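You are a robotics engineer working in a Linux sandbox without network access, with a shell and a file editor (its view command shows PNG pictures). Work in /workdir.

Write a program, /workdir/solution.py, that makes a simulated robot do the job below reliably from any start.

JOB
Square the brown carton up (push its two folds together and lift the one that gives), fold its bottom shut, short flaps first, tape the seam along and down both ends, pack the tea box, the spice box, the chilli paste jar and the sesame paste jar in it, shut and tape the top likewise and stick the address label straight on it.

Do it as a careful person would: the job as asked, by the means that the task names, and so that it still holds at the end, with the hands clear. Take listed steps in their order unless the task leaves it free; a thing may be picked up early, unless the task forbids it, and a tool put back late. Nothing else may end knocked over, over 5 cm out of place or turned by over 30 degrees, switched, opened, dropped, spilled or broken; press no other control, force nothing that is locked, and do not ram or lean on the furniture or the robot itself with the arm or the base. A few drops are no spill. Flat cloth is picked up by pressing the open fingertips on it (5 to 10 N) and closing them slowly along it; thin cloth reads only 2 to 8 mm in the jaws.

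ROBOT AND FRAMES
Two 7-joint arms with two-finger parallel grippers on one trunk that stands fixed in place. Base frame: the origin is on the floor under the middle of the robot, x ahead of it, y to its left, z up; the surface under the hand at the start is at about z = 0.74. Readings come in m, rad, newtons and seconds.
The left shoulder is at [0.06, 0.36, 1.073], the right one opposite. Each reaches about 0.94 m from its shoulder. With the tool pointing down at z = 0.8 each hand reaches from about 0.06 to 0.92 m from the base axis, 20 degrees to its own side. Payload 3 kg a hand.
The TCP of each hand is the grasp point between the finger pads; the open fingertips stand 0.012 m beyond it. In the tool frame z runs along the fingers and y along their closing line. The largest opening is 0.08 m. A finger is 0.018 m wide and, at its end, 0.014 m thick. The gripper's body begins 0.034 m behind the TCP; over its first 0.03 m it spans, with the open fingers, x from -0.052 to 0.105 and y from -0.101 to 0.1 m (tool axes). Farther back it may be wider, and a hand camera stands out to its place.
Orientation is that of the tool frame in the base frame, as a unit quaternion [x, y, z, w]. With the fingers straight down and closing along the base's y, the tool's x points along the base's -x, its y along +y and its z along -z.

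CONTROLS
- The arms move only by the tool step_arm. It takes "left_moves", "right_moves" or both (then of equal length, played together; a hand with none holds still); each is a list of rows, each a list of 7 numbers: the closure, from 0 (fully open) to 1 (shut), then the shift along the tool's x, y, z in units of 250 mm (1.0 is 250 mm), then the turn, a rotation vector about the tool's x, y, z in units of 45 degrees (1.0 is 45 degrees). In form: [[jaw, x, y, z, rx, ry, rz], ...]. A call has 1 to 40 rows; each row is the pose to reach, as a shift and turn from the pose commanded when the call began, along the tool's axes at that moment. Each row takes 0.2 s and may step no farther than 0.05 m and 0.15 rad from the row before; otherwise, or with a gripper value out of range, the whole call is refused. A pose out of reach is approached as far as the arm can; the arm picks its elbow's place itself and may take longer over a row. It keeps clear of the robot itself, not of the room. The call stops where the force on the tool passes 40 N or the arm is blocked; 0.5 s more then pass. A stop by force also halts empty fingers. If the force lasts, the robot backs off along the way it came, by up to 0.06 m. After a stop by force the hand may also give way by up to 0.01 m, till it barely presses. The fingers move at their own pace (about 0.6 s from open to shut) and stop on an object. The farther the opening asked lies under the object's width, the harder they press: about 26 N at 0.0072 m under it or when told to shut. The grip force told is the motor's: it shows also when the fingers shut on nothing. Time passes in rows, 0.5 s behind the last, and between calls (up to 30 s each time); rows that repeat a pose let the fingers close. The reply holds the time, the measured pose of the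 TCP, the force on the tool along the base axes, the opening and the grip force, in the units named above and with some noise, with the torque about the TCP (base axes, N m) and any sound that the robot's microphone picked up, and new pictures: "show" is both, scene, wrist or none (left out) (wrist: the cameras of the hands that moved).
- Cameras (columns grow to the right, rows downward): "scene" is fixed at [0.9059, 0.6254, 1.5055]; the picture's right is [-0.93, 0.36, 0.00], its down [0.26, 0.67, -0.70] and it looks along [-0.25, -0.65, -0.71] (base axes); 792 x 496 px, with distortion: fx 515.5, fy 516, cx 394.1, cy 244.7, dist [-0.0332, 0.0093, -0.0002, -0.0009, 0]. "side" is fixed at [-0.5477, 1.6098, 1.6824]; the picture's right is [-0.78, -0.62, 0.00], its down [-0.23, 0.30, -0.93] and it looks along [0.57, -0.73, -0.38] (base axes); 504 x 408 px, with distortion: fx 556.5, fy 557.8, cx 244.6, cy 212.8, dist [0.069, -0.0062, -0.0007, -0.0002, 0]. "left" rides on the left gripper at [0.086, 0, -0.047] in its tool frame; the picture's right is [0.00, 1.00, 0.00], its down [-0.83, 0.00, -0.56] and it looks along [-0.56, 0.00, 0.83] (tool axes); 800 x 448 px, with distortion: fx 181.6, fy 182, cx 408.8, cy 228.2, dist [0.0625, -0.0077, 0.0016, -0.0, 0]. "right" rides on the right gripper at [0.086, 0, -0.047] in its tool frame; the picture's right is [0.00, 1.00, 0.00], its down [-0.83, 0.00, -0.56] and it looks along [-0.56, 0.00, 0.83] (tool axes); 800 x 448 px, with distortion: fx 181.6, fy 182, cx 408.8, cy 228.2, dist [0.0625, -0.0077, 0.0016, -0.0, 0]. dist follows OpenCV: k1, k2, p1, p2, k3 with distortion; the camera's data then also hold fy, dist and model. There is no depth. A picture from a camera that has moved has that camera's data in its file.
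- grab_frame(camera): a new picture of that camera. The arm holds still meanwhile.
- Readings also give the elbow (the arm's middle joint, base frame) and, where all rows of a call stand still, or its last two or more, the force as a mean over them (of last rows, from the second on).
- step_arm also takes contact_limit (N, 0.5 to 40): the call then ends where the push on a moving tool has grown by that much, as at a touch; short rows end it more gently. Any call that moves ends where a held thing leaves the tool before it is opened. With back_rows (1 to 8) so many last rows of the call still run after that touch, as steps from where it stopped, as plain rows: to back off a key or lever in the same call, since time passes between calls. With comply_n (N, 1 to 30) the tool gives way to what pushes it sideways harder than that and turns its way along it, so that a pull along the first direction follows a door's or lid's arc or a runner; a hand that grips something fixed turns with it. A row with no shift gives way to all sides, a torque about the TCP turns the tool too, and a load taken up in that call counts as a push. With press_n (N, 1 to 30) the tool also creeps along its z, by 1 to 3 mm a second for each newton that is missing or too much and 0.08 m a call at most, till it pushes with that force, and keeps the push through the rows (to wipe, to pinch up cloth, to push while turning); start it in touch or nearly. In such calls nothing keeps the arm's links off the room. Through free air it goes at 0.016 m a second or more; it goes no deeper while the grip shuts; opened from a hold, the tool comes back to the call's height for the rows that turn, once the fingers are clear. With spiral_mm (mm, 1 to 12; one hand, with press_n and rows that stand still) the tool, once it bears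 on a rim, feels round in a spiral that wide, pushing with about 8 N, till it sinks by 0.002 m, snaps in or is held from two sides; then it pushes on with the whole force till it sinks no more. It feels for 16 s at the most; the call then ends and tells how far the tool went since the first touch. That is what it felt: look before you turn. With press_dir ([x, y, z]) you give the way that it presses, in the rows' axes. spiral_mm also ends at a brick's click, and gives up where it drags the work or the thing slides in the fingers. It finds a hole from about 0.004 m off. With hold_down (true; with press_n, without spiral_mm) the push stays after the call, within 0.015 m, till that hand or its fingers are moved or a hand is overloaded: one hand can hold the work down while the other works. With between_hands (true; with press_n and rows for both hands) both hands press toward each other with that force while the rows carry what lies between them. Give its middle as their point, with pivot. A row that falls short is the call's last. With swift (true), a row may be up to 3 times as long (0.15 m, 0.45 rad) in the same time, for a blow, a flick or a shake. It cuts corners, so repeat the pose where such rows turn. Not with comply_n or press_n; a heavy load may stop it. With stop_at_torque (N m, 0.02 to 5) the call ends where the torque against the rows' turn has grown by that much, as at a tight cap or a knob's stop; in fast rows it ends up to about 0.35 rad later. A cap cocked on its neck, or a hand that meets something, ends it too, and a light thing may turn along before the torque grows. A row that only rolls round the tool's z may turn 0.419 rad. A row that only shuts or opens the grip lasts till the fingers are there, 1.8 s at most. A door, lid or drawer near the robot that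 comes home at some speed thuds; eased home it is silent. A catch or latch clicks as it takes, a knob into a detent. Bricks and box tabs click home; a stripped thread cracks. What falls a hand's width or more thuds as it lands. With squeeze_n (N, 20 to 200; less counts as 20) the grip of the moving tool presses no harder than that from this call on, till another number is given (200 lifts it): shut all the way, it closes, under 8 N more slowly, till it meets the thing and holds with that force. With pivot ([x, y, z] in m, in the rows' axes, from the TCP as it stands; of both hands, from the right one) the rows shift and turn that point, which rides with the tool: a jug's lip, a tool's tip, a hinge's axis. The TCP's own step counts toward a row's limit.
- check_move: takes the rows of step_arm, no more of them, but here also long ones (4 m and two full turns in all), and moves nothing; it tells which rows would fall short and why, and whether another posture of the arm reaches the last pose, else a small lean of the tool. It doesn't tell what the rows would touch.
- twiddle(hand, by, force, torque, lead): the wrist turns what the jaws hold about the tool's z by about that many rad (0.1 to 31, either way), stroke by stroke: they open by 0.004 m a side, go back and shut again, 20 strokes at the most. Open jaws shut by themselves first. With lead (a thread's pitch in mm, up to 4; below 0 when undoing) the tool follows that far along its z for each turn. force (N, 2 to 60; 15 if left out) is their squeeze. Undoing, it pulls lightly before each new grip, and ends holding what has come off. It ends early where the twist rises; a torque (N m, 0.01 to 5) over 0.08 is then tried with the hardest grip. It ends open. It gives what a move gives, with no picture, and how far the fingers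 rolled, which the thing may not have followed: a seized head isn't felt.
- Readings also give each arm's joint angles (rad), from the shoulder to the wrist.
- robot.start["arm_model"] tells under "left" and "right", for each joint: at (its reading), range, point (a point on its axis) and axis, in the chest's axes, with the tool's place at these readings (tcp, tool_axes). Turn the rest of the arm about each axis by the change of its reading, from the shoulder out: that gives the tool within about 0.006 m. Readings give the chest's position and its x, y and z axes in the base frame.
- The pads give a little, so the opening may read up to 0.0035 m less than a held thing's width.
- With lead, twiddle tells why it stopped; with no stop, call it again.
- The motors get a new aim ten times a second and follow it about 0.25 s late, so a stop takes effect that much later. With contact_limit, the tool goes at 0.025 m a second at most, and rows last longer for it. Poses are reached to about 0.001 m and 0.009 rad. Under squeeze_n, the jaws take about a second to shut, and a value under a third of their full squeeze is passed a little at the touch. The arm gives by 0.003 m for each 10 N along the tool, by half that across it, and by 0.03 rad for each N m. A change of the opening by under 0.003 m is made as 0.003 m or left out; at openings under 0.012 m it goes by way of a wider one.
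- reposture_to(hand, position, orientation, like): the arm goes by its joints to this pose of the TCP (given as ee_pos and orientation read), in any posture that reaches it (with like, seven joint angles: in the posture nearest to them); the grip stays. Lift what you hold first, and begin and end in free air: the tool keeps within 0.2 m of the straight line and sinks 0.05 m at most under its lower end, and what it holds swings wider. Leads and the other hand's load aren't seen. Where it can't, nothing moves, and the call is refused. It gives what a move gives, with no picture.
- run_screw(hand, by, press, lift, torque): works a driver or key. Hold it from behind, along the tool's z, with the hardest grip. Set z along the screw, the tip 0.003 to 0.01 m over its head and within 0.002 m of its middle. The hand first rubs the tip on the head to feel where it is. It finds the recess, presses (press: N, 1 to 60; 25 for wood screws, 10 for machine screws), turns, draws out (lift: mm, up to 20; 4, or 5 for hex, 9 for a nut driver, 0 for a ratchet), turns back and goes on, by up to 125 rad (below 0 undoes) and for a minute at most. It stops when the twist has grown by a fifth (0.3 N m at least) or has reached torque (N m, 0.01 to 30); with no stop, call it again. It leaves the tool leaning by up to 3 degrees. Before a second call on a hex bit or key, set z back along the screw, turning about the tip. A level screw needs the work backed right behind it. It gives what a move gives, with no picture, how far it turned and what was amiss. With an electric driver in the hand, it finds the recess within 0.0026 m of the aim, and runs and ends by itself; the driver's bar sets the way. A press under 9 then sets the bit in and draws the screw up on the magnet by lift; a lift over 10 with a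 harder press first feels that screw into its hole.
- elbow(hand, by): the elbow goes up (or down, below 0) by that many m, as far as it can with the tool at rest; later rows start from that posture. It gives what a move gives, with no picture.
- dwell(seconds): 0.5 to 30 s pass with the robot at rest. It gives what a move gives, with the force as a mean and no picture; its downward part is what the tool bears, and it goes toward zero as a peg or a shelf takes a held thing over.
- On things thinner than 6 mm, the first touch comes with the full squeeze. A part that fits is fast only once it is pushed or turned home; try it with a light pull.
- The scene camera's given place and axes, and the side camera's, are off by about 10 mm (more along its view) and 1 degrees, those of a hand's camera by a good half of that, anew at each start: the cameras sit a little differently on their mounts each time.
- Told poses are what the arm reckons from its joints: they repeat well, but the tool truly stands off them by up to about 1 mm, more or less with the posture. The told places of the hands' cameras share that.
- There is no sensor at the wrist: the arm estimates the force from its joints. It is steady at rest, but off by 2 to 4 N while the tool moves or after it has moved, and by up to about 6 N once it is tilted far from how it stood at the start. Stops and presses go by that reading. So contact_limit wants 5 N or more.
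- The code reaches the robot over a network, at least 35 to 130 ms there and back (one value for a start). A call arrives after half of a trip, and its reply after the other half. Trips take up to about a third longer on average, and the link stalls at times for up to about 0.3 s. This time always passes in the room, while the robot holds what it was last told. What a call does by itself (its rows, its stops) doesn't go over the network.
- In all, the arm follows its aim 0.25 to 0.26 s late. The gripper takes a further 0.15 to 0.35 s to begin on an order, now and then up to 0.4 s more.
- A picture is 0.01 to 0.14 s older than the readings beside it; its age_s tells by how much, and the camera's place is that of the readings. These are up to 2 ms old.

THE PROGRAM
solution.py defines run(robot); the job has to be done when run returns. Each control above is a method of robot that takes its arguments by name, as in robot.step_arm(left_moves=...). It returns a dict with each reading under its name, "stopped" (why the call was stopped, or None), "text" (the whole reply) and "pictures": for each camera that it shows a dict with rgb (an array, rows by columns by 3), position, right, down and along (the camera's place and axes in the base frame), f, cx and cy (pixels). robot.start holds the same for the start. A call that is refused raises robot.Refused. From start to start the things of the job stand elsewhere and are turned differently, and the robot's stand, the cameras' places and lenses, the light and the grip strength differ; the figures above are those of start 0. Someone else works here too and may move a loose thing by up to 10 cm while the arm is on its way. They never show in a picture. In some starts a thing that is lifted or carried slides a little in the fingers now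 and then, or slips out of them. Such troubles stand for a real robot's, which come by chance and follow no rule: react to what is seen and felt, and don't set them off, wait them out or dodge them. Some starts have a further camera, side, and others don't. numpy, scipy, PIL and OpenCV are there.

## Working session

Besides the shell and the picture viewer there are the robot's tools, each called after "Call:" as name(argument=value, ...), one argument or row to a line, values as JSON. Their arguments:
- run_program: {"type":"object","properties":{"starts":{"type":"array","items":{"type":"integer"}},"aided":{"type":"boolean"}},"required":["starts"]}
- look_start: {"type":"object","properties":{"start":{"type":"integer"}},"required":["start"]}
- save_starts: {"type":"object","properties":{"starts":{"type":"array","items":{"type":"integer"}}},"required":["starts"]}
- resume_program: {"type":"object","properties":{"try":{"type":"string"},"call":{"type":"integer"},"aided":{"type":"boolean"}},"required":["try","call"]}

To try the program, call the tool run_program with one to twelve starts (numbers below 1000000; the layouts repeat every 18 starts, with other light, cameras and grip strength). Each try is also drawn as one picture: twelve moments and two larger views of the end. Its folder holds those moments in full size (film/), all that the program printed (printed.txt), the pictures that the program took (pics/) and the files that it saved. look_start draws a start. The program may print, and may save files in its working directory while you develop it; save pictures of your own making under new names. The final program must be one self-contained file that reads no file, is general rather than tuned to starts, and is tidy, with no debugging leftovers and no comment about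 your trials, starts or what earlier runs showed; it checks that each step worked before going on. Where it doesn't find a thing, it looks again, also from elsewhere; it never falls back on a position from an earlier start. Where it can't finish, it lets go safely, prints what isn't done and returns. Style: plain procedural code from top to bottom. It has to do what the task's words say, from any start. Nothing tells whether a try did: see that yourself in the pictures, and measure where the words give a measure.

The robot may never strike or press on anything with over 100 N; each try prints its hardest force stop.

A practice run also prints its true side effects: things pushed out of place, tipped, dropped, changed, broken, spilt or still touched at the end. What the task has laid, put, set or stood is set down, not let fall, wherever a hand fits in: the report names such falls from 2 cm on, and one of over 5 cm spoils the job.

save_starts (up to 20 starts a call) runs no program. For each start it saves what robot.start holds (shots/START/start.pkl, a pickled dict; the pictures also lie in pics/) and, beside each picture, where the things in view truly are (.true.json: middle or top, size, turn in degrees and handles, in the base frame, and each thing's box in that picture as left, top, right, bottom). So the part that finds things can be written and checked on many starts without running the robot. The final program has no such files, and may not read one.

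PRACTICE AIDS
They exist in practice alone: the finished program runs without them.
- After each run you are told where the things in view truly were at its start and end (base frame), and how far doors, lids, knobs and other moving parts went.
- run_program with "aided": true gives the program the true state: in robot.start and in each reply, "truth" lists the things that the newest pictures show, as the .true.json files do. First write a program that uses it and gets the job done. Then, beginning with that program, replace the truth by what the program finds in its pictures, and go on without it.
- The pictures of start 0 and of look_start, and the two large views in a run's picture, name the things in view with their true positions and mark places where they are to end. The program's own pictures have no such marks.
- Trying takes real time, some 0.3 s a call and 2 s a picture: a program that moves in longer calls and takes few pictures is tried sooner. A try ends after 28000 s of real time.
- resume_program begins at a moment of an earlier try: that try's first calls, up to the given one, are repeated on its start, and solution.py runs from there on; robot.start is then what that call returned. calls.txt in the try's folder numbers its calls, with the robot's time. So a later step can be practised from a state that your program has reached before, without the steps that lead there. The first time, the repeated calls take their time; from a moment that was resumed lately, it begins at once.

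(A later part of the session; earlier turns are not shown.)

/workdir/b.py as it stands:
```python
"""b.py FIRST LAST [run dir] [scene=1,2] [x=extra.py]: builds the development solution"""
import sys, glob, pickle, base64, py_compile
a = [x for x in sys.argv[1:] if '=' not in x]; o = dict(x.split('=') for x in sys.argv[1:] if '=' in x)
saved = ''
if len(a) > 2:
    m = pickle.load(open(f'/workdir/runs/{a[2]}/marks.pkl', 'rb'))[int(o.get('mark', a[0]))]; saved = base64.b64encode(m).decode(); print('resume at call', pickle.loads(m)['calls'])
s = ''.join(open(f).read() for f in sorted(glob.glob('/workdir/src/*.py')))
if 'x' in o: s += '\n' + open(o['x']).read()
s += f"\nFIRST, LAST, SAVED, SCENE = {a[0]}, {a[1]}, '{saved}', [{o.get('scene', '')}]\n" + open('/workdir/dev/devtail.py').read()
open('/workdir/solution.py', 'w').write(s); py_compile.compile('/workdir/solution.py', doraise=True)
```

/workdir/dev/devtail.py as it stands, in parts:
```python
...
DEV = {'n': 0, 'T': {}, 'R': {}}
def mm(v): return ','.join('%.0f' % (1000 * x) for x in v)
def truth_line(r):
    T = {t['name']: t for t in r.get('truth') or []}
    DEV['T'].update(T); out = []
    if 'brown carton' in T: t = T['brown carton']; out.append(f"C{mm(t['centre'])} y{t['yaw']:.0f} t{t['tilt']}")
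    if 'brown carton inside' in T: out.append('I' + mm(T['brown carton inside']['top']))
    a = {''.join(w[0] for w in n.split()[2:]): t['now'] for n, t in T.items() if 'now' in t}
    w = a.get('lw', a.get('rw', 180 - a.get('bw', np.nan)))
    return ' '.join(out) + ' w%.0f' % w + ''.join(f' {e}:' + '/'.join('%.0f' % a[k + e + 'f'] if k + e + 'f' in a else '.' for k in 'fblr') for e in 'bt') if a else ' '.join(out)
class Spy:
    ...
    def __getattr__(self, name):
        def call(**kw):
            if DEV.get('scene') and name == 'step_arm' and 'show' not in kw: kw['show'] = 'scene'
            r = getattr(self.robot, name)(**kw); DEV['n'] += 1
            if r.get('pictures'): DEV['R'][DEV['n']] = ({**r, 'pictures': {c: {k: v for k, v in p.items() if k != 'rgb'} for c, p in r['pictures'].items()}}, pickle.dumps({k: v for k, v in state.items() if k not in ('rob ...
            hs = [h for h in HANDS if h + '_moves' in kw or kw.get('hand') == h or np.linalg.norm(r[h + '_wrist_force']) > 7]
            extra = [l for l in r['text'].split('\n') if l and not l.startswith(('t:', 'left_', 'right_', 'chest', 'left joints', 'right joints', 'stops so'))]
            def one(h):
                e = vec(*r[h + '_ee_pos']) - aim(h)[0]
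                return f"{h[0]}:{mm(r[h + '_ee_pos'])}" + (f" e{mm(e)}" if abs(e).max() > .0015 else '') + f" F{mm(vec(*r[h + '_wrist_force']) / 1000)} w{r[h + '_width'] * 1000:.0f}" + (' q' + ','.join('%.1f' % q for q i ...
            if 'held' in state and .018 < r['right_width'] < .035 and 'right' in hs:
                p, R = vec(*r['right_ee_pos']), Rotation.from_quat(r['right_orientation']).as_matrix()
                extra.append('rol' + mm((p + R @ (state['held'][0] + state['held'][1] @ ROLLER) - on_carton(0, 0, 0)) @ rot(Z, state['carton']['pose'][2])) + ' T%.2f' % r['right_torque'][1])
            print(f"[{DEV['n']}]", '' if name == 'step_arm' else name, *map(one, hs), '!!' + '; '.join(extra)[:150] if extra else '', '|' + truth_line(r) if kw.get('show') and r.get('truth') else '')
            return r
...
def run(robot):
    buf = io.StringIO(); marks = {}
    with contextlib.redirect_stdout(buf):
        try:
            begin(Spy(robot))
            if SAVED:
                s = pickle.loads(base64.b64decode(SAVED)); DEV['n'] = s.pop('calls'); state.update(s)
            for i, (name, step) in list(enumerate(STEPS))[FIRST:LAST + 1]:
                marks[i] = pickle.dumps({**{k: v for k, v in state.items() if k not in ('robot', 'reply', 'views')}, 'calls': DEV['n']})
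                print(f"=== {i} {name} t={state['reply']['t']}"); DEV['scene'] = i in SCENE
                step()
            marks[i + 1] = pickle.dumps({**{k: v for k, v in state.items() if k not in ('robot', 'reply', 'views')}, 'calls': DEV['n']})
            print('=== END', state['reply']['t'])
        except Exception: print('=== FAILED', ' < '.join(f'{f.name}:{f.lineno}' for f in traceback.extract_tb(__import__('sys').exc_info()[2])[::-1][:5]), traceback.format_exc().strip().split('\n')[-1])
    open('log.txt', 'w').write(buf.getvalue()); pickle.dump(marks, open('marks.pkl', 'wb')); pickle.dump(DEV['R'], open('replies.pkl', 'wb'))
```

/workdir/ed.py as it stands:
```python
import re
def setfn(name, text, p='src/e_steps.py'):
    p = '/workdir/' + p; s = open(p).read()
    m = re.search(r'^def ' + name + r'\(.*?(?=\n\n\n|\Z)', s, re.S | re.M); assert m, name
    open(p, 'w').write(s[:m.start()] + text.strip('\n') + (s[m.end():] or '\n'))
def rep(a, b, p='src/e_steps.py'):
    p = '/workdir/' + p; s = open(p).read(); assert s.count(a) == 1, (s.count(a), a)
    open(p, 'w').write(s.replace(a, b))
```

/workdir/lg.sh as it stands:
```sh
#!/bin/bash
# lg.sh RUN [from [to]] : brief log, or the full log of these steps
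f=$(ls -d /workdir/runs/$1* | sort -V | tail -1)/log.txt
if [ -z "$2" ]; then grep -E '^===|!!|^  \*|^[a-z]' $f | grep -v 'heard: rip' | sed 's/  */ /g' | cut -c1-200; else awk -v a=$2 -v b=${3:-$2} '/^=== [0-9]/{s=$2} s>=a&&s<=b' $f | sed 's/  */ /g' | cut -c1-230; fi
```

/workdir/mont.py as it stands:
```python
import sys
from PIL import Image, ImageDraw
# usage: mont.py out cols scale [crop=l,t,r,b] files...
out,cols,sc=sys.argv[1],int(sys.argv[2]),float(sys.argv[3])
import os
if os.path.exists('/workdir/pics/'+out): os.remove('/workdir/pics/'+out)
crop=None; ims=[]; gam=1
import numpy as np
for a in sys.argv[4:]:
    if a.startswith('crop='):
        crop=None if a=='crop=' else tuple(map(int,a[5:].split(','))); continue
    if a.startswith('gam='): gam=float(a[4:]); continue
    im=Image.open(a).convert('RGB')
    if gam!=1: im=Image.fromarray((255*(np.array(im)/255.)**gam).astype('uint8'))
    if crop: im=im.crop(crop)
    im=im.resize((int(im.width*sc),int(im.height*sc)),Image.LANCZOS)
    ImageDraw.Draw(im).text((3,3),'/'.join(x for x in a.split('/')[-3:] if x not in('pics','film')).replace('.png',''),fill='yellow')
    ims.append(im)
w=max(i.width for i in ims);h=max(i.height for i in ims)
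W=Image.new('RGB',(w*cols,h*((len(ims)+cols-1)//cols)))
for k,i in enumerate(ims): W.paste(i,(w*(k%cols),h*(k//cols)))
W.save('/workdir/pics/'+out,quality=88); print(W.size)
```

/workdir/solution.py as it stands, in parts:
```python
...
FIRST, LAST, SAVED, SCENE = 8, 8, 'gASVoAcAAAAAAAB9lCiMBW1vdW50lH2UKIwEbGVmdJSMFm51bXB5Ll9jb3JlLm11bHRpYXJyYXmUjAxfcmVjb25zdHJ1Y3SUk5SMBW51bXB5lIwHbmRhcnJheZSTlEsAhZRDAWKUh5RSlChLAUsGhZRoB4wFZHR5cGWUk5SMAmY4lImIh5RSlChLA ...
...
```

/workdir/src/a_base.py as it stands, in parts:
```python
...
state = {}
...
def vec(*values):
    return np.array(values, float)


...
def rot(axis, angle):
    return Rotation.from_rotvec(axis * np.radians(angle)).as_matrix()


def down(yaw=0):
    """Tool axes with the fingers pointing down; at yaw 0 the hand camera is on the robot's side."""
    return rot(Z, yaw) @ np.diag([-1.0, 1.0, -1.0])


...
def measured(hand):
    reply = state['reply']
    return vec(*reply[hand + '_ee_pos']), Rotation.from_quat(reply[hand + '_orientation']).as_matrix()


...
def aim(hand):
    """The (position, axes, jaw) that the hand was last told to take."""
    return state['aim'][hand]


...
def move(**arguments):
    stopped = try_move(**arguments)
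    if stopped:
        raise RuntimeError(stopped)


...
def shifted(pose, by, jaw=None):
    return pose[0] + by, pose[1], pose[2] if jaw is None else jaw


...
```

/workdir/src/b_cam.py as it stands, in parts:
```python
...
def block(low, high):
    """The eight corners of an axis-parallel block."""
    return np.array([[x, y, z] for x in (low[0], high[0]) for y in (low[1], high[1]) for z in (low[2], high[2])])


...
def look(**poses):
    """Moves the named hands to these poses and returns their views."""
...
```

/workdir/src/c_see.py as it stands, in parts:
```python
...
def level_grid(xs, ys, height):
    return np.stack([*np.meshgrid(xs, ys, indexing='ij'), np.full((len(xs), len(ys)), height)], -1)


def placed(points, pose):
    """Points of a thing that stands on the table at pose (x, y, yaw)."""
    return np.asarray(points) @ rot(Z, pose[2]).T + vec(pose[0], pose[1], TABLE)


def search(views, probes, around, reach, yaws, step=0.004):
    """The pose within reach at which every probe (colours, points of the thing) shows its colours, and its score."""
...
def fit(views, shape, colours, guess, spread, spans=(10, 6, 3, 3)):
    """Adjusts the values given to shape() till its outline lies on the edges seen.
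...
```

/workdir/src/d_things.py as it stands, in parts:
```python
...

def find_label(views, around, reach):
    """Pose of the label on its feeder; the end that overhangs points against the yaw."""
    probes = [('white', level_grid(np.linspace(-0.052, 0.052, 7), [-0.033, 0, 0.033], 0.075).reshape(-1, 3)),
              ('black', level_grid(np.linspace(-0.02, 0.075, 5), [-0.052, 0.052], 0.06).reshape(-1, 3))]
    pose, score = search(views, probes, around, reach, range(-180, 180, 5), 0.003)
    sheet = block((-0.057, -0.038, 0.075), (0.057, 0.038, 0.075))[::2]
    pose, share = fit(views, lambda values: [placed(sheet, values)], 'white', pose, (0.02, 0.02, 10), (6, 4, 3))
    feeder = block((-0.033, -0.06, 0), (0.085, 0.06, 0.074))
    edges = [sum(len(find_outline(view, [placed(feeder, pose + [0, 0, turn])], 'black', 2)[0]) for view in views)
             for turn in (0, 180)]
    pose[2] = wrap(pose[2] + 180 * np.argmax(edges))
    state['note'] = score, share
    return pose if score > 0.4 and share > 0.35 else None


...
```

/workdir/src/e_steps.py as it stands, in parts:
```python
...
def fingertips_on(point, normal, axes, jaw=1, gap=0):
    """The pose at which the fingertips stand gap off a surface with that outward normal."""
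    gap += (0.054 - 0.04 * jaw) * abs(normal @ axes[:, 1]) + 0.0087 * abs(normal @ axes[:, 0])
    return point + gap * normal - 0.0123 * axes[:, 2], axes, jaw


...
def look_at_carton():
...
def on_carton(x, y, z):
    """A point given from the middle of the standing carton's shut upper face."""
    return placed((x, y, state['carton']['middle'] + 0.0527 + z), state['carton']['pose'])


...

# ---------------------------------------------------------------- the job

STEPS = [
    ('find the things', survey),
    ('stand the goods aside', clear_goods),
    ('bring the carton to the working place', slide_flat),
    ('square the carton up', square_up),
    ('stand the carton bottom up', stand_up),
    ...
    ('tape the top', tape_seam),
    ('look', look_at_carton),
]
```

View /workdir/pics/a.jpg

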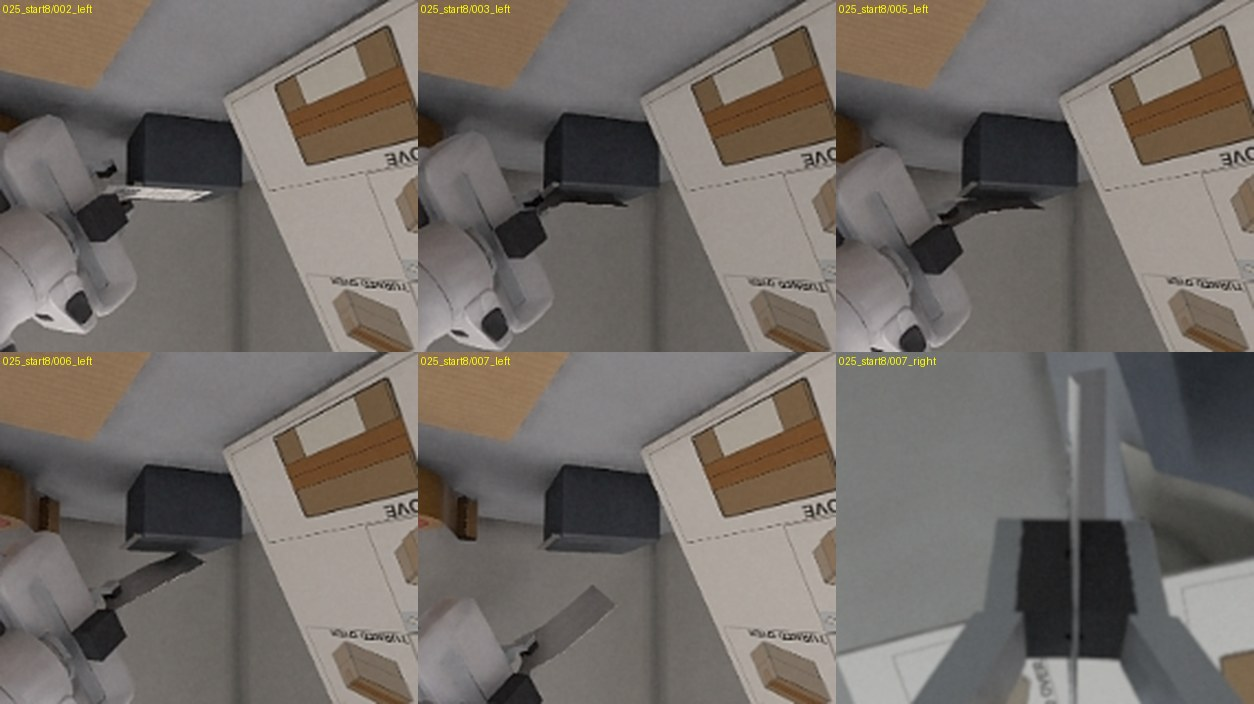

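```bash
cd /workdir && python3 - <<'E'
from ed import *
rep('''def find_label(views''','''LABEL = block((-0.057, -0.038, 0), (0.057, 0.038, 0))[::2]


def find_label(views''','src/d_things.py')
rep('''    sheet = block((-0.057, -0.038, 0.075), (0.057, 0.038, 0.075))[::2]
    pose, share = fit(views, lambda values: [placed(sheet, values)], 'white', pose, (0.02, 0.02, 10), (6, 4, 3))''','''    pose, share = fit(views, lambda values: [placed(LABEL + Z * 0.075, values)], 'white', pose, (0.02, 0.02, 10), (6, 4, 3))''','src/d_things.py')
rep('''# ---------------------------------------------------------------- the job
''','''# ---------------------------------------------------------------- the label

# The right hand's place and heading in the label's plane. It reaches in from the left, as the gun lies before the feeder.
LABEL_GRIP = vec(-0.056, 0.026, -25)
LABEL_PLACE = 0.033


def holding_label(middle, frame, grip, jaw=1):
    """The right hand's pose for a label with that middle and those axes."""
    return middle + frame @ vec(*grip[:2], 0), frame @ rot(Z, grip[2]) @ rot(Y, -90) @ down(90), jaw


def pick_label():
    """Pinches the label's overhanging end and peels it off the feeder."""
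    around = state['places']['label']
    pose = find_label(look(right=(placed((-0.07, 0, 0.15), around), down(around[2]) @ rot(Y, 20), 0)), around, 0.13)
    state['places']['label'] = pose
    frame = rot(Z, pose[2]) @ rot(Y, 40)

    def pinch(along, height, jaw):
        return holding_label(placed((along - 0.042, 0, 0.075 + height), pose) + frame @ X * 0.042, frame, LABEL_GRIP, jaw)

    move(right=pinch(-0.025, 0.1, 0.6))
    move(right=[pinch(-0.025, -0.002, 0.6), pinch(0.002, -0.002, 0.6)], speed=0.05, show='scene')
    move(right=[pinch(0.001, 0.003, 0.6), pinch(0, 0.004, 1)], hold=5, squeeze_n=200, show='both')
    move(right=pinch(0.01, 0.08, 1), speed=0.04, show='both')
    move(right=pinch(0, 0.2, 1))


def stick_label():
    carton = look_at_carton()
    yaw = carton['pose'][2]
    pick_label()
    grip, tip = vec(*LABEL_GRIP, 4), on_carton(0.057, LABEL_PLACE, 0)

    def hold(chord, slope, rise=0, jaw=1):
        """The label's far end is over its place, the line from there to the fingers and the fingers slope as given."""
        frame, line = (rot(Z, yaw) @ rot(Y, angle) for angle in (slope, chord))
        length = (0.057 - grip[0]) * (1 - np.radians(slope - chord) ** 2 / 9)
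        return holding_label(tip + Z * rise - line @ X * length - frame @ X * grip[0], frame, grip, jaw)

    views = look(left=(on_carton(0.1, 0.13, 0.17), down(yaw - 135), 0), right=hold(44, 40, 0.05))[:1]
    views += look(left=(on_carton(0.12, 0.03, 0.14), down(yaw - 180), 0))
    position, axes = measured('right')

    def shape(values):
        frame = axes @ holding_label(Z, np.eye(3), values)[1].T @ rot(Y, values[3])
        return [position + (LABEL - vec(*values[:2], 0)) @ frame.T]

    grip, share = fit(views, shape, 'white', grip, (0.005, 0.005, 8, 5), (16, 10, 5, 3))
    print('label in hand', grip, share)
    axes = rot(Z, yaw) @ rot(Y, 20) @ down(-180)

    def wipe(x, z, jaw=1):
        return fingertips_on(on_carton(x, LABEL_PLACE, z), Z, axes, jaw)

    move(left=wipe(0.06, 0.07), right=hold(48 + grip[3], 48, 0.01), speed=0.1, show='both')
    move(right=hold(48 + grip[3], 48), speed=0.02, show='scene')
    move(right=[hold(chord, 62 - chord / 4) for chord in range(50, 24, -5)], speed=0.03, show='scene')
    move(left=[wipe(0.036, 0.025), wipe(0.036, -0.002)], speed=0.03, hold=2, show='both')
    move(left=wipe(0.025, -0.002), speed=0.03, hold=2, show='both')
    move(right=hold(25, 56, jaw=0.85), hold=3, show='scene')
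    move(right=shifted(aim('right'), rot(Z, yaw) @ vec(-0.04, 0, 0.01)), speed=0.02, show='scene')
    move(left=aim('left'), right=shifted(aim('right'), vec(-0.05, -0.12, 0.08)), show='both')
    move(left=wipe(-0.062, -0.002), speed=0.03, show='both')
    move(left=[wipe(-0.062, 0.004), wipe(-0.062, 0.004, 0.55), wipe(-0.062, -0.002, 0.55), wipe(0.046, -0.002, 0.55), wipe(0.046, 0.01, 0.55)], speed=0.03)
    look(left=(on_carton(0, LABEL_PLACE, 0.08), down(yaw - 180), 0))


# ---------------------------------------------------------------- the job
''')
rep("('look', look_at_carton),","('stick the label on', stick_label),")
rep('''    if 'brown carton inside' in T:''','''    if 'address label' in T and DEV.get('label'): t = T['address label']; return ' '.join(out) + f" L{mm(t['centre'])} y{t['yaw']} t{t['tilt']} z{mm(t['foot_top_z'])}"
    if 'brown carton inside' in T:''','dev/devtail.py')
rep("DEV['scene'] = i in SCENE","DEV['scene'] = i in SCENE; DEV['label'] = 'label' in name",'dev/devtail.py')
E
python3 b.py 19 19 038_start27
```

```text
resume at call 235
```

Call:
resume_program(
  try="038_start27",
  call=235,
  aided=true,
)

```text
start 27: the program ran to its end; ended at 631 s after 4 calls; force stops 1, the hardest at 47 N; side effects: none; picture: runs/042_start27/film.png
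truly, at the start (base frame, m): brown carton middle [0.627, 0.03, 0.742], turned -71.0 degrees; tea box middle [0.671, 0.327, 0.777], turned -81.0 degrees; brown carton inside top [0.585, 0.015, 0.818], turned -71.0 degrees; spice box middle [0.637, 0.213, 0.775], turned 142.0 degrees; chilli paste jar middle [0.866, 0.182, 0.777], turned -15.0 degrees; sesame paste jar middle [0.759, 0.247, 0.773], turned 84.0 degrees; address label middle [0.916, -0.255, 0.815], turned -91.0 degrees; brown carton back bottom flap middle [0.592, -0.141, 0.751], turned to 0.0 degrees (shut 90.0, open 0.0); brown carton back wall middle [0.676, -0.112, 0.751], turned to 178.0 degrees (shut 90.0, open 0.0); brown carton front bottom flap middle [0.543, 0.001, 0.742], turned to 0.0 degrees (shut 90.0, open 0.0); brown carton left bottom flap middle [0.537, 0.03, 0.748], turned to 0.0 degrees (shut 90.0, open 0.0); red tape gun middle [0.709, -0.31, 0.769], turned 17.0 degrees; brown carton left wall middle [0.617, 0.058, 0.748], turned to 2.0 degrees (shut 90.0, open 0.0); brown carton back top flap middle [0.76, -0.083, 0.751], turned to 0.0 degrees (shut 90.0, open 0.0); brown carton front top flap middle [0.711, 0.059, 0.742], turned to 0.0 degrees (shut 90.0, open 0.0); brown carton left top flap middle [0.698, 0.086, 0.748], turned to 0.0 degrees (shut 90.0, open 0.0)
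truly, at the end (base frame, m): brown carton middle [0.629, -0.064, 0.792], turned -173.0 degrees; address label middle [0.916, -0.255, 0.815], turned -91.0 degrees; red tape gun middle [0.713, -0.306, 0.769], turned 18.0 degrees; label feeder middle [0.942, -0.255, 0.777], turned -91.0 degrees; brown carton back top flap middle [0.61, 0.06, 0.868], turned to 48.6 degrees (shut 90.0, open 0.0); brown carton front top flap middle [0.627, -0.041, 0.873], turned to 37.2 degrees (shut 90.0, open 0.0); brown carton back wall middle [0.607, 0.088, 0.792], turned to 91.9 degrees (shut 90.0, open 0.0); brown carton right top flap middle [0.55, 0.006, 0.84], turned to 88.4 degrees (shut 90.0, open 0.0); brown carton left top flap middle [0.687, 0.019, 0.841], turned to 87.9 degrees (shut 90.0, open 0.0); brown carton left wall middle [0.724, 0.025, 0.792], turned to 88.1 degrees (shut 90.0, open 0.0); brown carton right wall middle [0.512, 0.0, 0.792], turned to 88.1 degrees (shut 90.0, open 0.0); brown carton front bottom flap middle [0.625, -0.026, 0.742], turned to 90.0 degrees (shut 90.0, open 0.0); carton leaflet middle [1.083, 0.076, 0.873], turned -99.0 degrees
truly, parts that move: brown carton back bottom flap turns from 90 (shut) to 0 (open) degrees: 0 at the start, 0 to 90.2 on the way, 90 at the end; brown carton back wall turns from 90 (shut) to 0 (open) degrees: 178 at the start, 91.9 to 178 on the way, 91.9 at the end; brown carton front bottom flap turns from 90 (shut) to 0 (open) degrees: 0 at the start, 0 to 90.2 on the way, 90 at the end; brown carton left bottom flap turns from 90 (shut) to 0 (open) degrees: 0 at the start, 0 to 89.9 on the way, 89.7 at the end; brown carton left wall turns from 90 (shut) to 0 (open) degrees: 2 at the start, 2 to 88.1 on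 the way, 88.1 at the end; brown carton back top flap turns from 90 (shut) to 0 (open) degrees: 0 at the start, -74.3 to 90.3 on the way, 48.6 at the end; brown carton front top flap turns from 90 (shut) to 0 (open) degrees: 0 at the start, -53.2 to 90.3 on the way, 37.2 at the end; brown carton left top flap turns from 90 (shut) to 0 (open) degrees: 0 at the start, -78.5 to 102.5 on the way, 87.9 at the end
```

```bash
cd /workdir && ./lg.sh 042 19 | sed 's/ b:.*//'; ls runs/042_start27/pics/*.png | sed 's/.*\///' | tr '\n' ' '
```

```text
=== 19 stick the label on t=617.6
[236] l:580,181,1043 F0,-2,-1 w80 r:580,-119,1043 F0,2,2 w80 |C629,-64,792 y-173 t90 L916,-255,815 y-91.0 t0 z814,816
[237] reposture_to l:580,181,1043 F2,-3,0 w80 
[238] reposture_to r:580,-119,1042 F-1,2,-0 w80 
 * carton True 617,12 y6.7 sk-1.3 54/70/76/73 (61 -0) C629,-64,792 y-173 t90 L916,-255,815 y-91.0 t0 z814,816
[239] r:796,-228,918 e-50,25,28 F-1,2,1 w80 !!right hand out of reach, approached as far as the arm can: row 10 (row 10: the arm is stretched; short by 0.007 m and 0.035 rad) |C629,-64,792 y-173 t90 L916,-255,815 y-91.0 t0 z814,81
=== FAILED move:128 < look:260 < pick_label:1175 < stick_label:1192 < run:1310 RuntimeError: a pose was out of reach
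286_left.png 286_right.png 290_right.png 
```

```bash
cd /workdir && python3 - <<'E'
from ed import *
rep("(placed((-0.07, 0, 0.15), around), down(around[2]) @ rot(Y, 20), 0)","(placed((-0.02, 0, 0.15), around), down(around[2]) @ rot(Y, -25), 0)")
E
python3 b.py 19 19 038_start27 mark=20
```

```text
resume at call 238
```

Call:
resume_program(
  try="038_start27",
  call=238,
  aided=true,
)

```text
start 27: the program ran to its end; ended at 684 s after 21 calls; force stops 0; side effects: none; picture: runs/043_start27/film.png
truly, at the start (base frame, m): brown carton middle [0.627, 0.03, 0.742], turned -71.0 degrees; tea box middle [0.671, 0.327, 0.777], turned -81.0 degrees; brown carton inside top [0.585, 0.015, 0.818], turned -71.0 degrees; spice box middle [0.637, 0.213, 0.775], turned 142.0 degrees; chilli paste jar middle [0.866, 0.182, 0.777], turned -15.0 degrees; sesame paste jar middle [0.759, 0.247, 0.773], turned 84.0 degrees; address label middle [0.916, -0.255, 0.815], turned -91.0 degrees; brown carton back bottom flap middle [0.592, -0.141, 0.751], turned to 0.0 degrees (shut 90.0, open 0.0); brown carton back wall middle [0.676, -0.112, 0.751], turned to 178.0 degrees (shut 90.0, open 0.0); brown carton front bottom flap middle [0.543, 0.001, 0.742], turned to 0.0 degrees (shut 90.0, open 0.0); brown carton left bottom flap middle [0.537, 0.03, 0.748], turned to 0.0 degrees (shut 90.0, open 0.0); red tape gun middle [0.709, -0.31, 0.769], turned 17.0 degrees; brown carton left wall middle [0.617, 0.058, 0.748], turned to 2.0 degrees (shut 90.0, open 0.0); brown carton back top flap middle [0.76, -0.083, 0.751], turned to 0.0 degrees (shut 90.0, open 0.0); brown carton front top flap middle [0.711, 0.059, 0.742], turned to 0.0 degrees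 (shut 90.0, open 0.0); brown carton left top flap middle [0.698, 0.086, 0.748], turned to 0.0 degrees (shut 90.0, open 0.0)
truly, at the end (base frame, m): brown carton middle [0.586, -0.038, 0.792], turned 172.0 degrees; address label middle [0.594, 0.07, 0.845], turned -101.0 degrees; brown carton back top flap middle [0.598, 0.077, 0.843], turned to 90.2 degrees (shut 90.0, open 0.0); brown carton front top flap middle [0.592, 0.0, 0.843], turned to 90.2 degrees (shut 90.0, open 0.0); brown carton left top flap middle [0.663, 0.027, 0.839], turned to 89.9 degrees (shut 90.0, open 0.0); brown carton right top flap middle [0.527, 0.049, 0.839], turned to 89.9 degrees (shut 90.0, open 0.0); brown carton back wall middle [0.604, 0.114, 0.792], turned to 91.9 degrees (shut 90.0, open 0.0); brown carton left wall middle [0.701, 0.023, 0.792], turned to 88.1 degrees (shut 90.0, open 0.0); brown carton right wall middle [0.489, 0.054, 0.792], turned to 88.1 degrees (shut 90.0, open 0.0); brown carton back bottom flap middle [0.598, 0.077, 0.742], turned to 90.0 degrees (shut 90.0, open 0.0); red tape gun middle [0.708, -0.307, 0.769], turned 19.0 degrees
truly, parts that move: brown carton back bottom flap turns from 90 (shut) to 0 (open) degrees: 0 at the start, 0 to 90 on the way, 90 at the end; brown carton back wall turns from 90 (shut) to 0 (open) degrees: 178 at the start, 91.9 to 178 on the way, 91.9 at the end; brown carton front bottom flap turns from 90 (shut) to 0 (open) degrees: 0 at the start, 0 to 0 on the way, 0 at the end; brown carton left bottom flap turns from 90 (shut) to 0 (open) degrees: 0 at the start, 0 to 0 on the way, 0 at the end; brown carton left wall turns from 90 (shut) to 0 (open) degrees: 2 at the start, 2 to 88.1 on the way, 88.1 at the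 end; brown carton back top flap turns from 90 (shut) to 0 (open) degrees: 0 at the start, 0 to 90.3 on the way, 90.2 at the end; brown carton front top flap turns from 90 (shut) to 0 (open) degrees: 0 at the start, 0 to 90.3 on the way, 90.2 at the end; brown carton left top flap turns from 90 (shut) to 0 (open) degrees: 0 at the start, 0 to 90 on the way, 89.9 at the end
```

```bash
cd /workdir && ./lg.sh 043 19 | sed 's/ b:.*//'; ls runs/043_start27/pics/*.png | sed 's/.*\///' | tr '\n' ' '
```

```text
=== 19 stick the label on t=631.2
[239] l:582,181,1043 F0,-3,-2 w80 r:582,-119,1043 F-1,1,0 w80 |C600,-46,792 y177 t90 L916,-255,815 y-91.0 t0 z814,816
[240] reposture_to l:582,181,1043 F1,-3,-2 w80 
 * carton True 602,31 y-2.9 sk-1.4 84/83/84/84 (92 0) C600,-46,792 y177 t90 L916,-255,815 y-91.0 t0 z814,816
[241] r:896,-255,890 F-0,1,1 w80 | L916,-255,815 y-91.0 t0 z814,816
 * label 919,-255 -1.7 (56 40) true 916,-255,815 y-91 t0 
[242] r:842,-227,924 F2,0,-0 w32 !!rol380,-111,13 T0.21 
[243] r:869,-227,821 F-0,-0,-0 w32 !!rol406,-110,-89 T0.05 | L916,-255,815 y-91.0 t0 z814,816
[244] r:870,-228,836 e3,-1,8 F7,-0,11 w1 | L920,-255,827 y-91.0 t0 z815,838
[245] r:877,-228,904 F1,-0,-0 w0 | L910,-254,862 y-97.0 t51 z816,907
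[246] r:866,-227,1024 F2,0,1 w0 
[247] l:709,156,1016 F2,-2,-1 w80 r:580,91,972 F1,1,0 w0 |C600,-46,792 y177 t90 L615,64,933 y-96.0 t47 z891,975
[248] l:722,54,986 F2,-2,0 w80 |C600,-46,792 y177 t90 L612,64,930 y-99.0 t51 z884,975
label in hand [ -0.052 0.026 -26.508 6.018] 0.6184971098265896
[249] l:668,60,930 F-1,-1,-1 w40 r:597,90,942 e-1,-0,-2 F0,0,2 w0 |C600,-46,792 y177 t90 L624,62,896 y-100.0 t58 z847,945
[250] r:597,90,932 e-1,-0,-2 F0,-1,2 w0 |C600,-46,792 y177 t90 L627,61,890 y-96.0 t54 z844,935
[251] r:566,91,888 e-1,-0,-2 F1,-0,2 w0 |C600,-46,792 y177 t90 L608,61,868 y-95.0 t22 z844,892
[252] l:644,62,860 e0,-0,2 F-1,0,6 w0 |C600,-46,792 y177 t90 L608,61,868 y-95.0 t24 z844,892
[253] l:634,62,860 e1,-0,2 F4,-1,4 w0 |C600,-46,792 y177 t90 L607,61,868 y-96.0 t25 z844,892
[254] r:566,91,888 e-0,-0,-2 F-0,1,2 w12 |C600,-46,792 y177 t90 L608,61,868 y-96.0 t21 z844,891
[255] r:526,93,898 e-1,-1,-2 F2,1,0 w12 |C600,-46,792 y177 t90 L598,62,846 y-96.0 t2 z844,847
[256] l:634,62,860 e1,-1,2 F4,-1,4 w0 r:475,-27,978 e-2,-0,-2 F2,0,0 w12 |C600,-46,792 y177 t90 L598,62,845 y-96.0 t2 z844,846
[257] l:547,67,860 e1,-0,2 F5,-1,5 w0 |C560,-45,792 y-166 t90 L526,58,845 y-79.0 t0 z844,845
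[258] l:654,61,870 F0,-2,1 w36 
[259] l:604,64,925 F0,-1,-0 w80 |C586,-38,792 y172 t90 L594,70,845 y-101.0 t0 z845,845
=== END 683.9
290_left.png 290_right.png 292_right.png 294_scene.png 295_right.png 295_scene.png 296_right.png 296_scene.png 298_left.png 298_right.png 299_left.png 300_left.png 300_right.png 300_scene.png 301_scene.png 302_scene.png 303_left.png 303_scene.png 304_left.png 304_scene.png 305_scene.png 306_scene.png 307_left.png 307_right.png 307_scene.png 308_left.png 308_scene.png 310_left.png 
```

```bash
cd /workdir && p=runs/043_start27/pics; python3 mont.py a.jpg 4 1.6 gam=0.8 crop=310,150,510,350 $p/292_right.png $p/298_left.png $p/299_left.png crop=310,200,510,400 $p/300_right.png $p/303_left.png $p/307_left.png crop=310,150,510,350 $p/310_left.png crop=220,0,420,200 $p/295_scene.png
```

```text
(1280, 640)
```

View /workdir/pics/a.jpg

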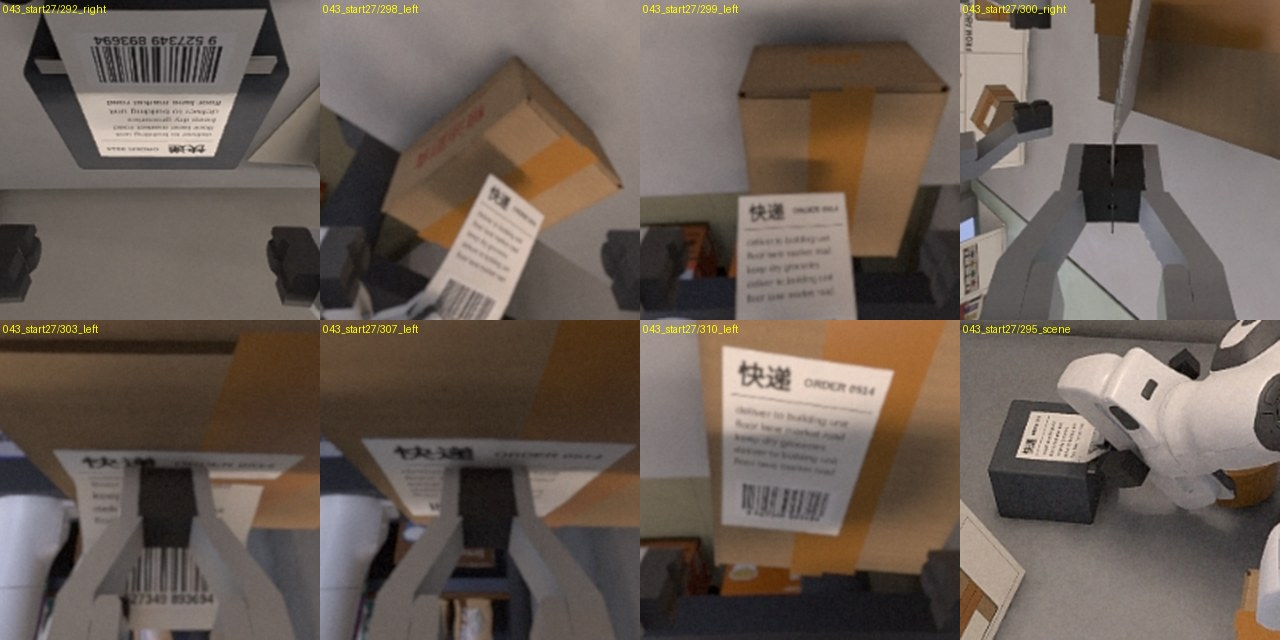

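```bash
cd /workdir && cat > dev/x3.py <<'E'
def t():
    carton = state['carton']; yaw = carton['pose'][2]
    pick_label()
    grip = LABEL_GRIP
    def hold(chord, slope, rise=0, jaw=1, dy=0, dyaw=0):
        tip = on_carton(0.057, LABEL_PLACE + dy, 0)
        frame, line = (rot(Z, yaw + dyaw) @ rot(Y, angle) for angle in (slope, chord))
        length = (0.057 - grip[0]) * (1 - np.radians(slope - chord) ** 2 / 4)
        return holding_label(tip + Z * rise - line @ X * length - frame @ X * grip[0], frame, grip, jaw)
    look(left=(on_carton(0.06, 0.03, 0.1), down(yaw - 180) @ rot(Y, 15), 0), right=hold(50, 48, 0.05))
    for k in (dict(), dict(dy=-.01, dyaw=8), dict()):
        move(left=aim('left'), right=hold(50, 48, 0.01, **k), speed=0.05, hold=8, show='both')
        move(left=aim('left'), right=[hold(chord, 62 - chord / 4, **k) for chord in range(50, 19, -5)], speed=0.03, show='both')
        move(left=aim('left'), right=[hold(chord, 62 - chord / 4, **k) for chord in range(20, 51, 5)] + [hold(50, 48, 0.02, **k)], speed=0.03, show='both')
STEPS[19] = ('label', t)
E
python3 - <<'E'
from ed import *
rep("if 'held' in state and .018","if not DEV.get('label') and 'held' in state and .018",'dev/devtail.py')
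rep("LABEL_GRIP = vec(-0.056, 0.026, -25)","LABEL_GRIP = vec(-0.055, 0.018, -25)")
rep("placed((along - 0.042, 0, 0.075 + height), pose)","placed((along - 0.046, 0, 0.075 + height), pose)")
rep("[pinch(0.001, 0.003, 0.6), pinch(0, 0.004, 1)]","[pinch(0.002, 0.004, 0.6), pinch(0.002, 0.007, 1)]")
rep("(placed((-0.02, 0, 0.15), around), down(around[2]) @ rot(Y, -25), 0)","(placed((-0.06, 0, 0.17), around), down(around[2]) @ rot(Y, -25), 0)")
E
python3 b.py 19 19 038_start27 mark=20 x=dev/x3.py
```

```text
resume at call 238
```

Call:
resume_program(
  try="038_start27",
  call=238,
  aided=true,
)

```text
start 27: the program ran to its end; ended at 636 s after 2 calls; force stops 0; side effects: none; picture: runs/044_start27/film.png
truly, at the start (base frame, m): brown carton middle [0.627, 0.03, 0.742], turned -71.0 degrees; tea box middle [0.671, 0.327, 0.777], turned -81.0 degrees; brown carton inside top [0.585, 0.015, 0.818], turned -71.0 degrees; spice box middle [0.637, 0.213, 0.775], turned 142.0 degrees; chilli paste jar middle [0.866, 0.182, 0.777], turned -15.0 degrees; sesame paste jar middle [0.759, 0.247, 0.773], turned 84.0 degrees; address label middle [0.916, -0.255, 0.815], turned -91.0 degrees; brown carton back bottom flap middle [0.592, -0.141, 0.751], turned to 0.0 degrees (shut 90.0, open 0.0); brown carton back wall middle [0.676, -0.112, 0.751], turned to 178.0 degrees (shut 90.0, open 0.0); brown carton front bottom flap middle [0.543, 0.001, 0.742], turned to 0.0 degrees (shut 90.0, open 0.0); brown carton left bottom flap middle [0.537, 0.03, 0.748], turned to 0.0 degrees (shut 90.0, open 0.0); red tape gun middle [0.709, -0.31, 0.769], turned 17.0 degrees; brown carton left wall middle [0.617, 0.058, 0.748], turned to 2.0 degrees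 (shut 90.0, open 0.0); brown carton back top flap middle [0.76, -0.083, 0.751], turned to 0.0 degrees (shut 90.0, open 0.0); brown carton front top flap middle [0.711, 0.059, 0.742], turned to 0.0 degrees (shut 90.0, open 0.0); brown carton left top flap middle [0.698, 0.086, 0.748], turned to 0.0 degrees (shut 90.0, open 0.0)
truly, at the end (base frame, m): brown carton middle [0.6, -0.046, 0.792], turned 177.0 degrees; address label middle [0.916, -0.255, 0.815], turned -91.0 degrees; label feeder middle [0.942, -0.255, 0.777], turned -91.0 degrees; red tape gun middle [0.708, -0.307, 0.769], turned 19.0 degrees; brown carton back top flap middle [0.602, 0.07, 0.843], turned to 90.3 degrees (shut 90.0, open 0.0); brown carton right top flap middle [0.533, 0.036, 0.839], turned to 90.0 degrees (shut 90.0, open 0.0); brown carton back wall middle [0.604, 0.108, 0.792], turned to 91.9 degrees (shut 90.0, open 0.0); brown carton left top flap middle [0.67, 0.026, 0.839], turned to 90.0 degrees (shut 90.0, open 0.0); brown carton front top flap middle [0.602, -0.008, 0.843], turned to 90.3 degrees (shut 90.0, open 0.0); brown carton right wall middle [0.495, 0.037, 0.792], turned to 88.1 degrees (shut 90.0, open 0.0); brown carton back bottom flap middle [0.602, 0.07, 0.742], turned to 90.0 degrees (shut 90.0, open 0.0); brown carton left wall middle [0.709, 0.025, 0.792], turned to 88.1 degrees (shut 90.0, open 0.0); carton leaflet middle [1.083, 0.076, 0.873], turned -99.0 degrees
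truly, parts that move: brown carton back bottom flap turns from 90 (shut) to 0 (open) degrees: 0 at the start, 0 to 90 on the way, 90 at the end; brown carton back wall turns from 90 (shut) to 0 (open) degrees: 178 at the start, 91.9 to 178 on the way, 91.9 at the end; brown carton front bottom flap turns from 90 (shut) to 0 (open) degrees: 0 at the start, 0 to 0 on the way, 0 at the end; brown carton left bottom flap turns from 90 (shut) to 0 (open) degrees: 0 at the start, 0 to 0 on the way, 0 at the end; brown carton left wall turns from 90 (shut) to 0 (open) degrees: 2 at the start, 2 to 88.1 on the way, 88.1 at the end; brown carton back top flap turns from 90 (shut) to 0 (open) degrees: 0 at the start, 0 to 90.3 on the way, 90.3 at the end; brown carton front top flap turns from 90 (shut) to 0 (open) degrees: 0 at the start, 0 to 90.3 on the way, 90.3 at the end; brown carton left top flap turns from 90 (shut) to 0 (open) degrees: 0 at the start, 0 to 90 on the way, 90 at the end
```

```bash
cd /workdir && ./lg.sh 044 19 | sed 's/ b:.*//; s/l:6[0-9,]* F[-0-9,]* w80//'; python3 mont.py a.jpg 5 1.1 gam=0.8 crop=290,170,520,420 $(ls runs/044_start27/pics/*left.png | sort -V | head -5) crop=290,100,520,350 $(ls runs/044_start27/pics/*right.png | sort -V | sed -n '1p;3p;5p;6p;7p')
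```

```text
=== 19 label t=631.2
[239] r:856,-254,910 F-1,0,1 w80 |C600,-46,792 y177 t90 L916,-255,815 y-91.0 t0 z814,816
 * label 916,-255 178.7 (59 100) true 916,-255,815 y-91 t0 
[240] r:884,-259,913 e-112,16,-10 F-2,1,2 w32 !!right hand out of reach, approached as far as the arm can: row 4 (row 4: the arm is stretched; short by 0.007 m and 0.087 rad) 
=== FAILED move:128 < pick_label:1182 < t:1256 < run:1326 RuntimeError: a pose was out of reach
(1265, 275)ls: cannot access 'runs/044_start27/pics/*left.png': No such file or directory
```

View /workdir/pics/a.jpg

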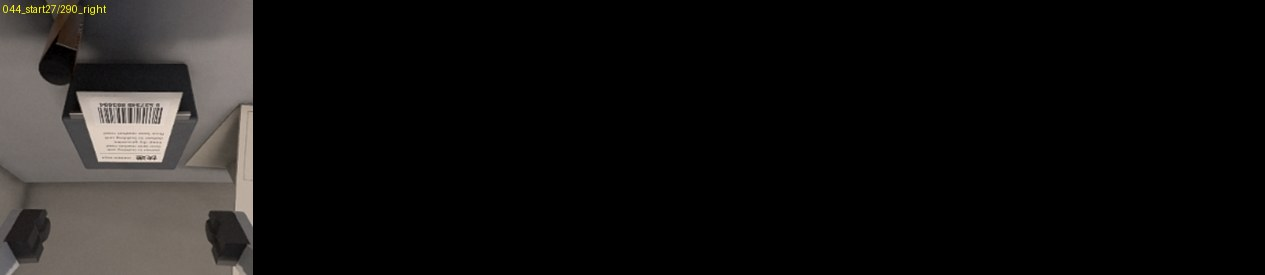

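```bash
cd /workdir && python3 - <<'E'
from ed import *
setfn('find_label','''def find_label(views, around, reach):
    """Pose of the label on its feeder, which it overhangs toward the robot."""
    probes = [('white', level_grid(np.linspace(-0.052, 0.052, 7), [-0.033, 0, 0.033], 0.075).reshape(-1, 3)),
              ('black', level_grid(np.linspace(-0.02, 0.075, 5), [-0.052, 0.052], 0.06).reshape(-1, 3))]
    pose, score = search(views, probes, around, reach, range(-90, 90, 5), 0.003)
    pose, share = fit(views, lambda values: [placed(LABEL + Z * 0.075, values)], 'white', pose, (0.02, 0.02, 10), (8, 6, 4, 3))
    state['note'] = score, share
    return pose if score > 0.4 and share > 0.35 else None
''','src/d_things.py')
E
python3 b.py 19 19 038_start27 mark=20 x=dev/x3.py
```

```text
resume at call 238
```

Call:
resume_program(
  try="038_start27",
  call=238,
  aided=true,
)

```text
start 27: the program ran to its end; ended at 636 s after 2 calls; force stops 0; side effects: none; picture: runs/045_start27/film.png
truly, at the start (base frame, m): brown carton middle [0.627, 0.03, 0.742], turned -71.0 degrees; tea box middle [0.671, 0.327, 0.777], turned -81.0 degrees; brown carton inside top [0.585, 0.015, 0.818], turned -71.0 degrees; spice box middle [0.637, 0.213, 0.775], turned 142.0 degrees; chilli paste jar middle [0.866, 0.182, 0.777], turned -15.0 degrees; sesame paste jar middle [0.759, 0.247, 0.773], turned 84.0 degrees; address label middle [0.916, -0.255, 0.815], turned -91.0 degrees; brown carton back bottom flap middle [0.592, -0.141, 0.751], turned to 0.0 degrees (shut 90.0, open 0.0); brown carton back wall middle [0.676, -0.112, 0.751], turned to 178.0 degrees (shut 90.0, open 0.0); brown carton front bottom flap middle [0.543, 0.001, 0.742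], turned to 0.0 degrees (shut 90.0, open 0.0); brown carton left bottom flap middle [0.537, 0.03, 0.748], turned to 0.0 degrees (shut 90.0, open 0.0); red tape gun middle [0.709, -0.31, 0.769], turned 17.0 degrees; brown carton left wall middle [0.617, 0.058, 0.748], turned to 2.0 degrees (shut 90.0, open 0.0); brown carton back top flap middle [0.76, -0.083, 0.751], turned to 0.0 degrees (shut 90.0, open 0.0); brown carton front top flap middle [0.711, 0.059, 0.742], turned to 0.0 degrees (shut 90.0, open 0.0); brown carton left top flap middle [0.698, 0.086, 0.748], turned to 0.0 degrees (shut 90.0, open 0.0)
truly, at the end (base frame, m): brown carton middle [0.6, -0.046, 0.792], turned 177.0 degrees; address label middle [0.916, -0.255, 0.815], turned -91.0 degrees; label feeder middle [0.942, -0.255, 0.777], turned -91.0 degrees; red tape gun middle [0.708, -0.307, 0.769], turned 19.0 degrees; brown carton back top flap middle [0.602, 0.07, 0.843], turned to 90.3 degrees (shut 90.0, open 0.0); brown carton right top flap middle [0.533, 0.036, 0.839], turned to 90.0 degrees (shut 90.0, open 0.0); brown carton back wall middle [0.604, 0.108, 0.792], turned to 91.9 degrees (shut 90.0, open 0.0); brown carton left top flap middle [0.67, 0.026, 0.839], turned to 90.0 degrees (shut 90.0, open 0.0); brown carton front top flap middle [0.602, -0.008, 0.843], turned to 90.3 degrees (shut 90.0, open 0.0); brown carton right wall middle [0.495, 0.037, 0.792], turned to 88.1 degrees (shut 90.0, open 0.0); brown carton back bottom flap middle [0.602, 0.07, 0.742], turned to 90.0 degrees (shut 90.0, open 0.0); brown carton left wall middle [0.709, 0.025, 0.792], turned to 88.1 degrees (shut 90.0, open 0.0); carton leaflet middle [1.083, 0.076, 0.873], turned -99.0 degrees
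truly, parts that move: brown carton back bottom flap turns from 90 (shut) to 0 (open) degrees: 0 at the start, 0 to 90 on the way, 90 at the end; brown carton back wall turns from 90 (shut) to 0 (open) degrees: 178 at the start, 91.9 to 178 on the way, 91.9 at the end; brown carton front bottom flap turns from 90 (shut) to 0 (open) degrees: 0 at the start, 0 to 0 on the way, 0 at the end; brown carton left bottom flap turns from 90 (shut) to 0 (open) degrees: 0 at the start, 0 to 0 on the way, 0 at the end; brown carton left wall turns from 90 (shut) to 0 (open) degrees: 2 at the start, 2 to 88.1 on the way, 88.1 at the end; brown carton back top flap turns from 90 (shut) to 0 (open) degrees: 0 at the start, 0 to 90.3 on the way, 90.3 at the end; brown carton front top flap turns from 90 (shut) to 0 (open) degrees: 0 at the start, 0 to 90.3 on the way, 90.3 at the end; brown carton left top flap turns from 90 (shut) to 0 (open) degrees: 0 at the start, 0 to 90 on the way, 90 at the end
```

```bash
cd /workdir && ./lg.sh 045 19 | sed 's/ b:.*//; s/l:6[0-9,]* F[-0-9,]* w80//'; python3 mont.py a.jpg 5 1.1 gam=0.8 crop=290,170,520,420 $(ls runs/045_start27/pics/*left.png | sort -V | head -5) crop=290,100,520,350 $(ls runs/045_start27/pics/*right.png | sort -V | sed -n '2p;3p;5p;6p;7p')
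```

```text
=== 19 label t=631.2
[239] r:856,-253,910 F-1,0,1 w80 |C600,-46,792 y177 t90 L916,-255,815 y-91.0 t0 z814,816
 * label 897,-236 -91.6 (57 41) true 916,-255,815 y-91 t0 
[240] r:875,-224,914 e-42,-68,-10 F-0,0,1 w32 !!right hand out of reach, approached as far as the arm can: row 4 (row 4: the arm is stretched; short by 0.015 m and 0.157 rad) 
=== FAILED move:128 < pick_label:1178 < t:1252 < run:1322 RuntimeError: a pose was out of reachls: cannot access 'runs/045_start27/pics/*left.png': No such file or directory
Traceback (most recent call last):
  File "/workdir/mont.py", line 19, in <module>
    w=max(i.width for i in ims);h=max(i.height for i in ims)
ValueError: max() iterable argument is empty
```

View /workdir/pics/a.jpg

```text
The path /workdir/pics/a.jpg does not exist. Please provide a valid path.
```

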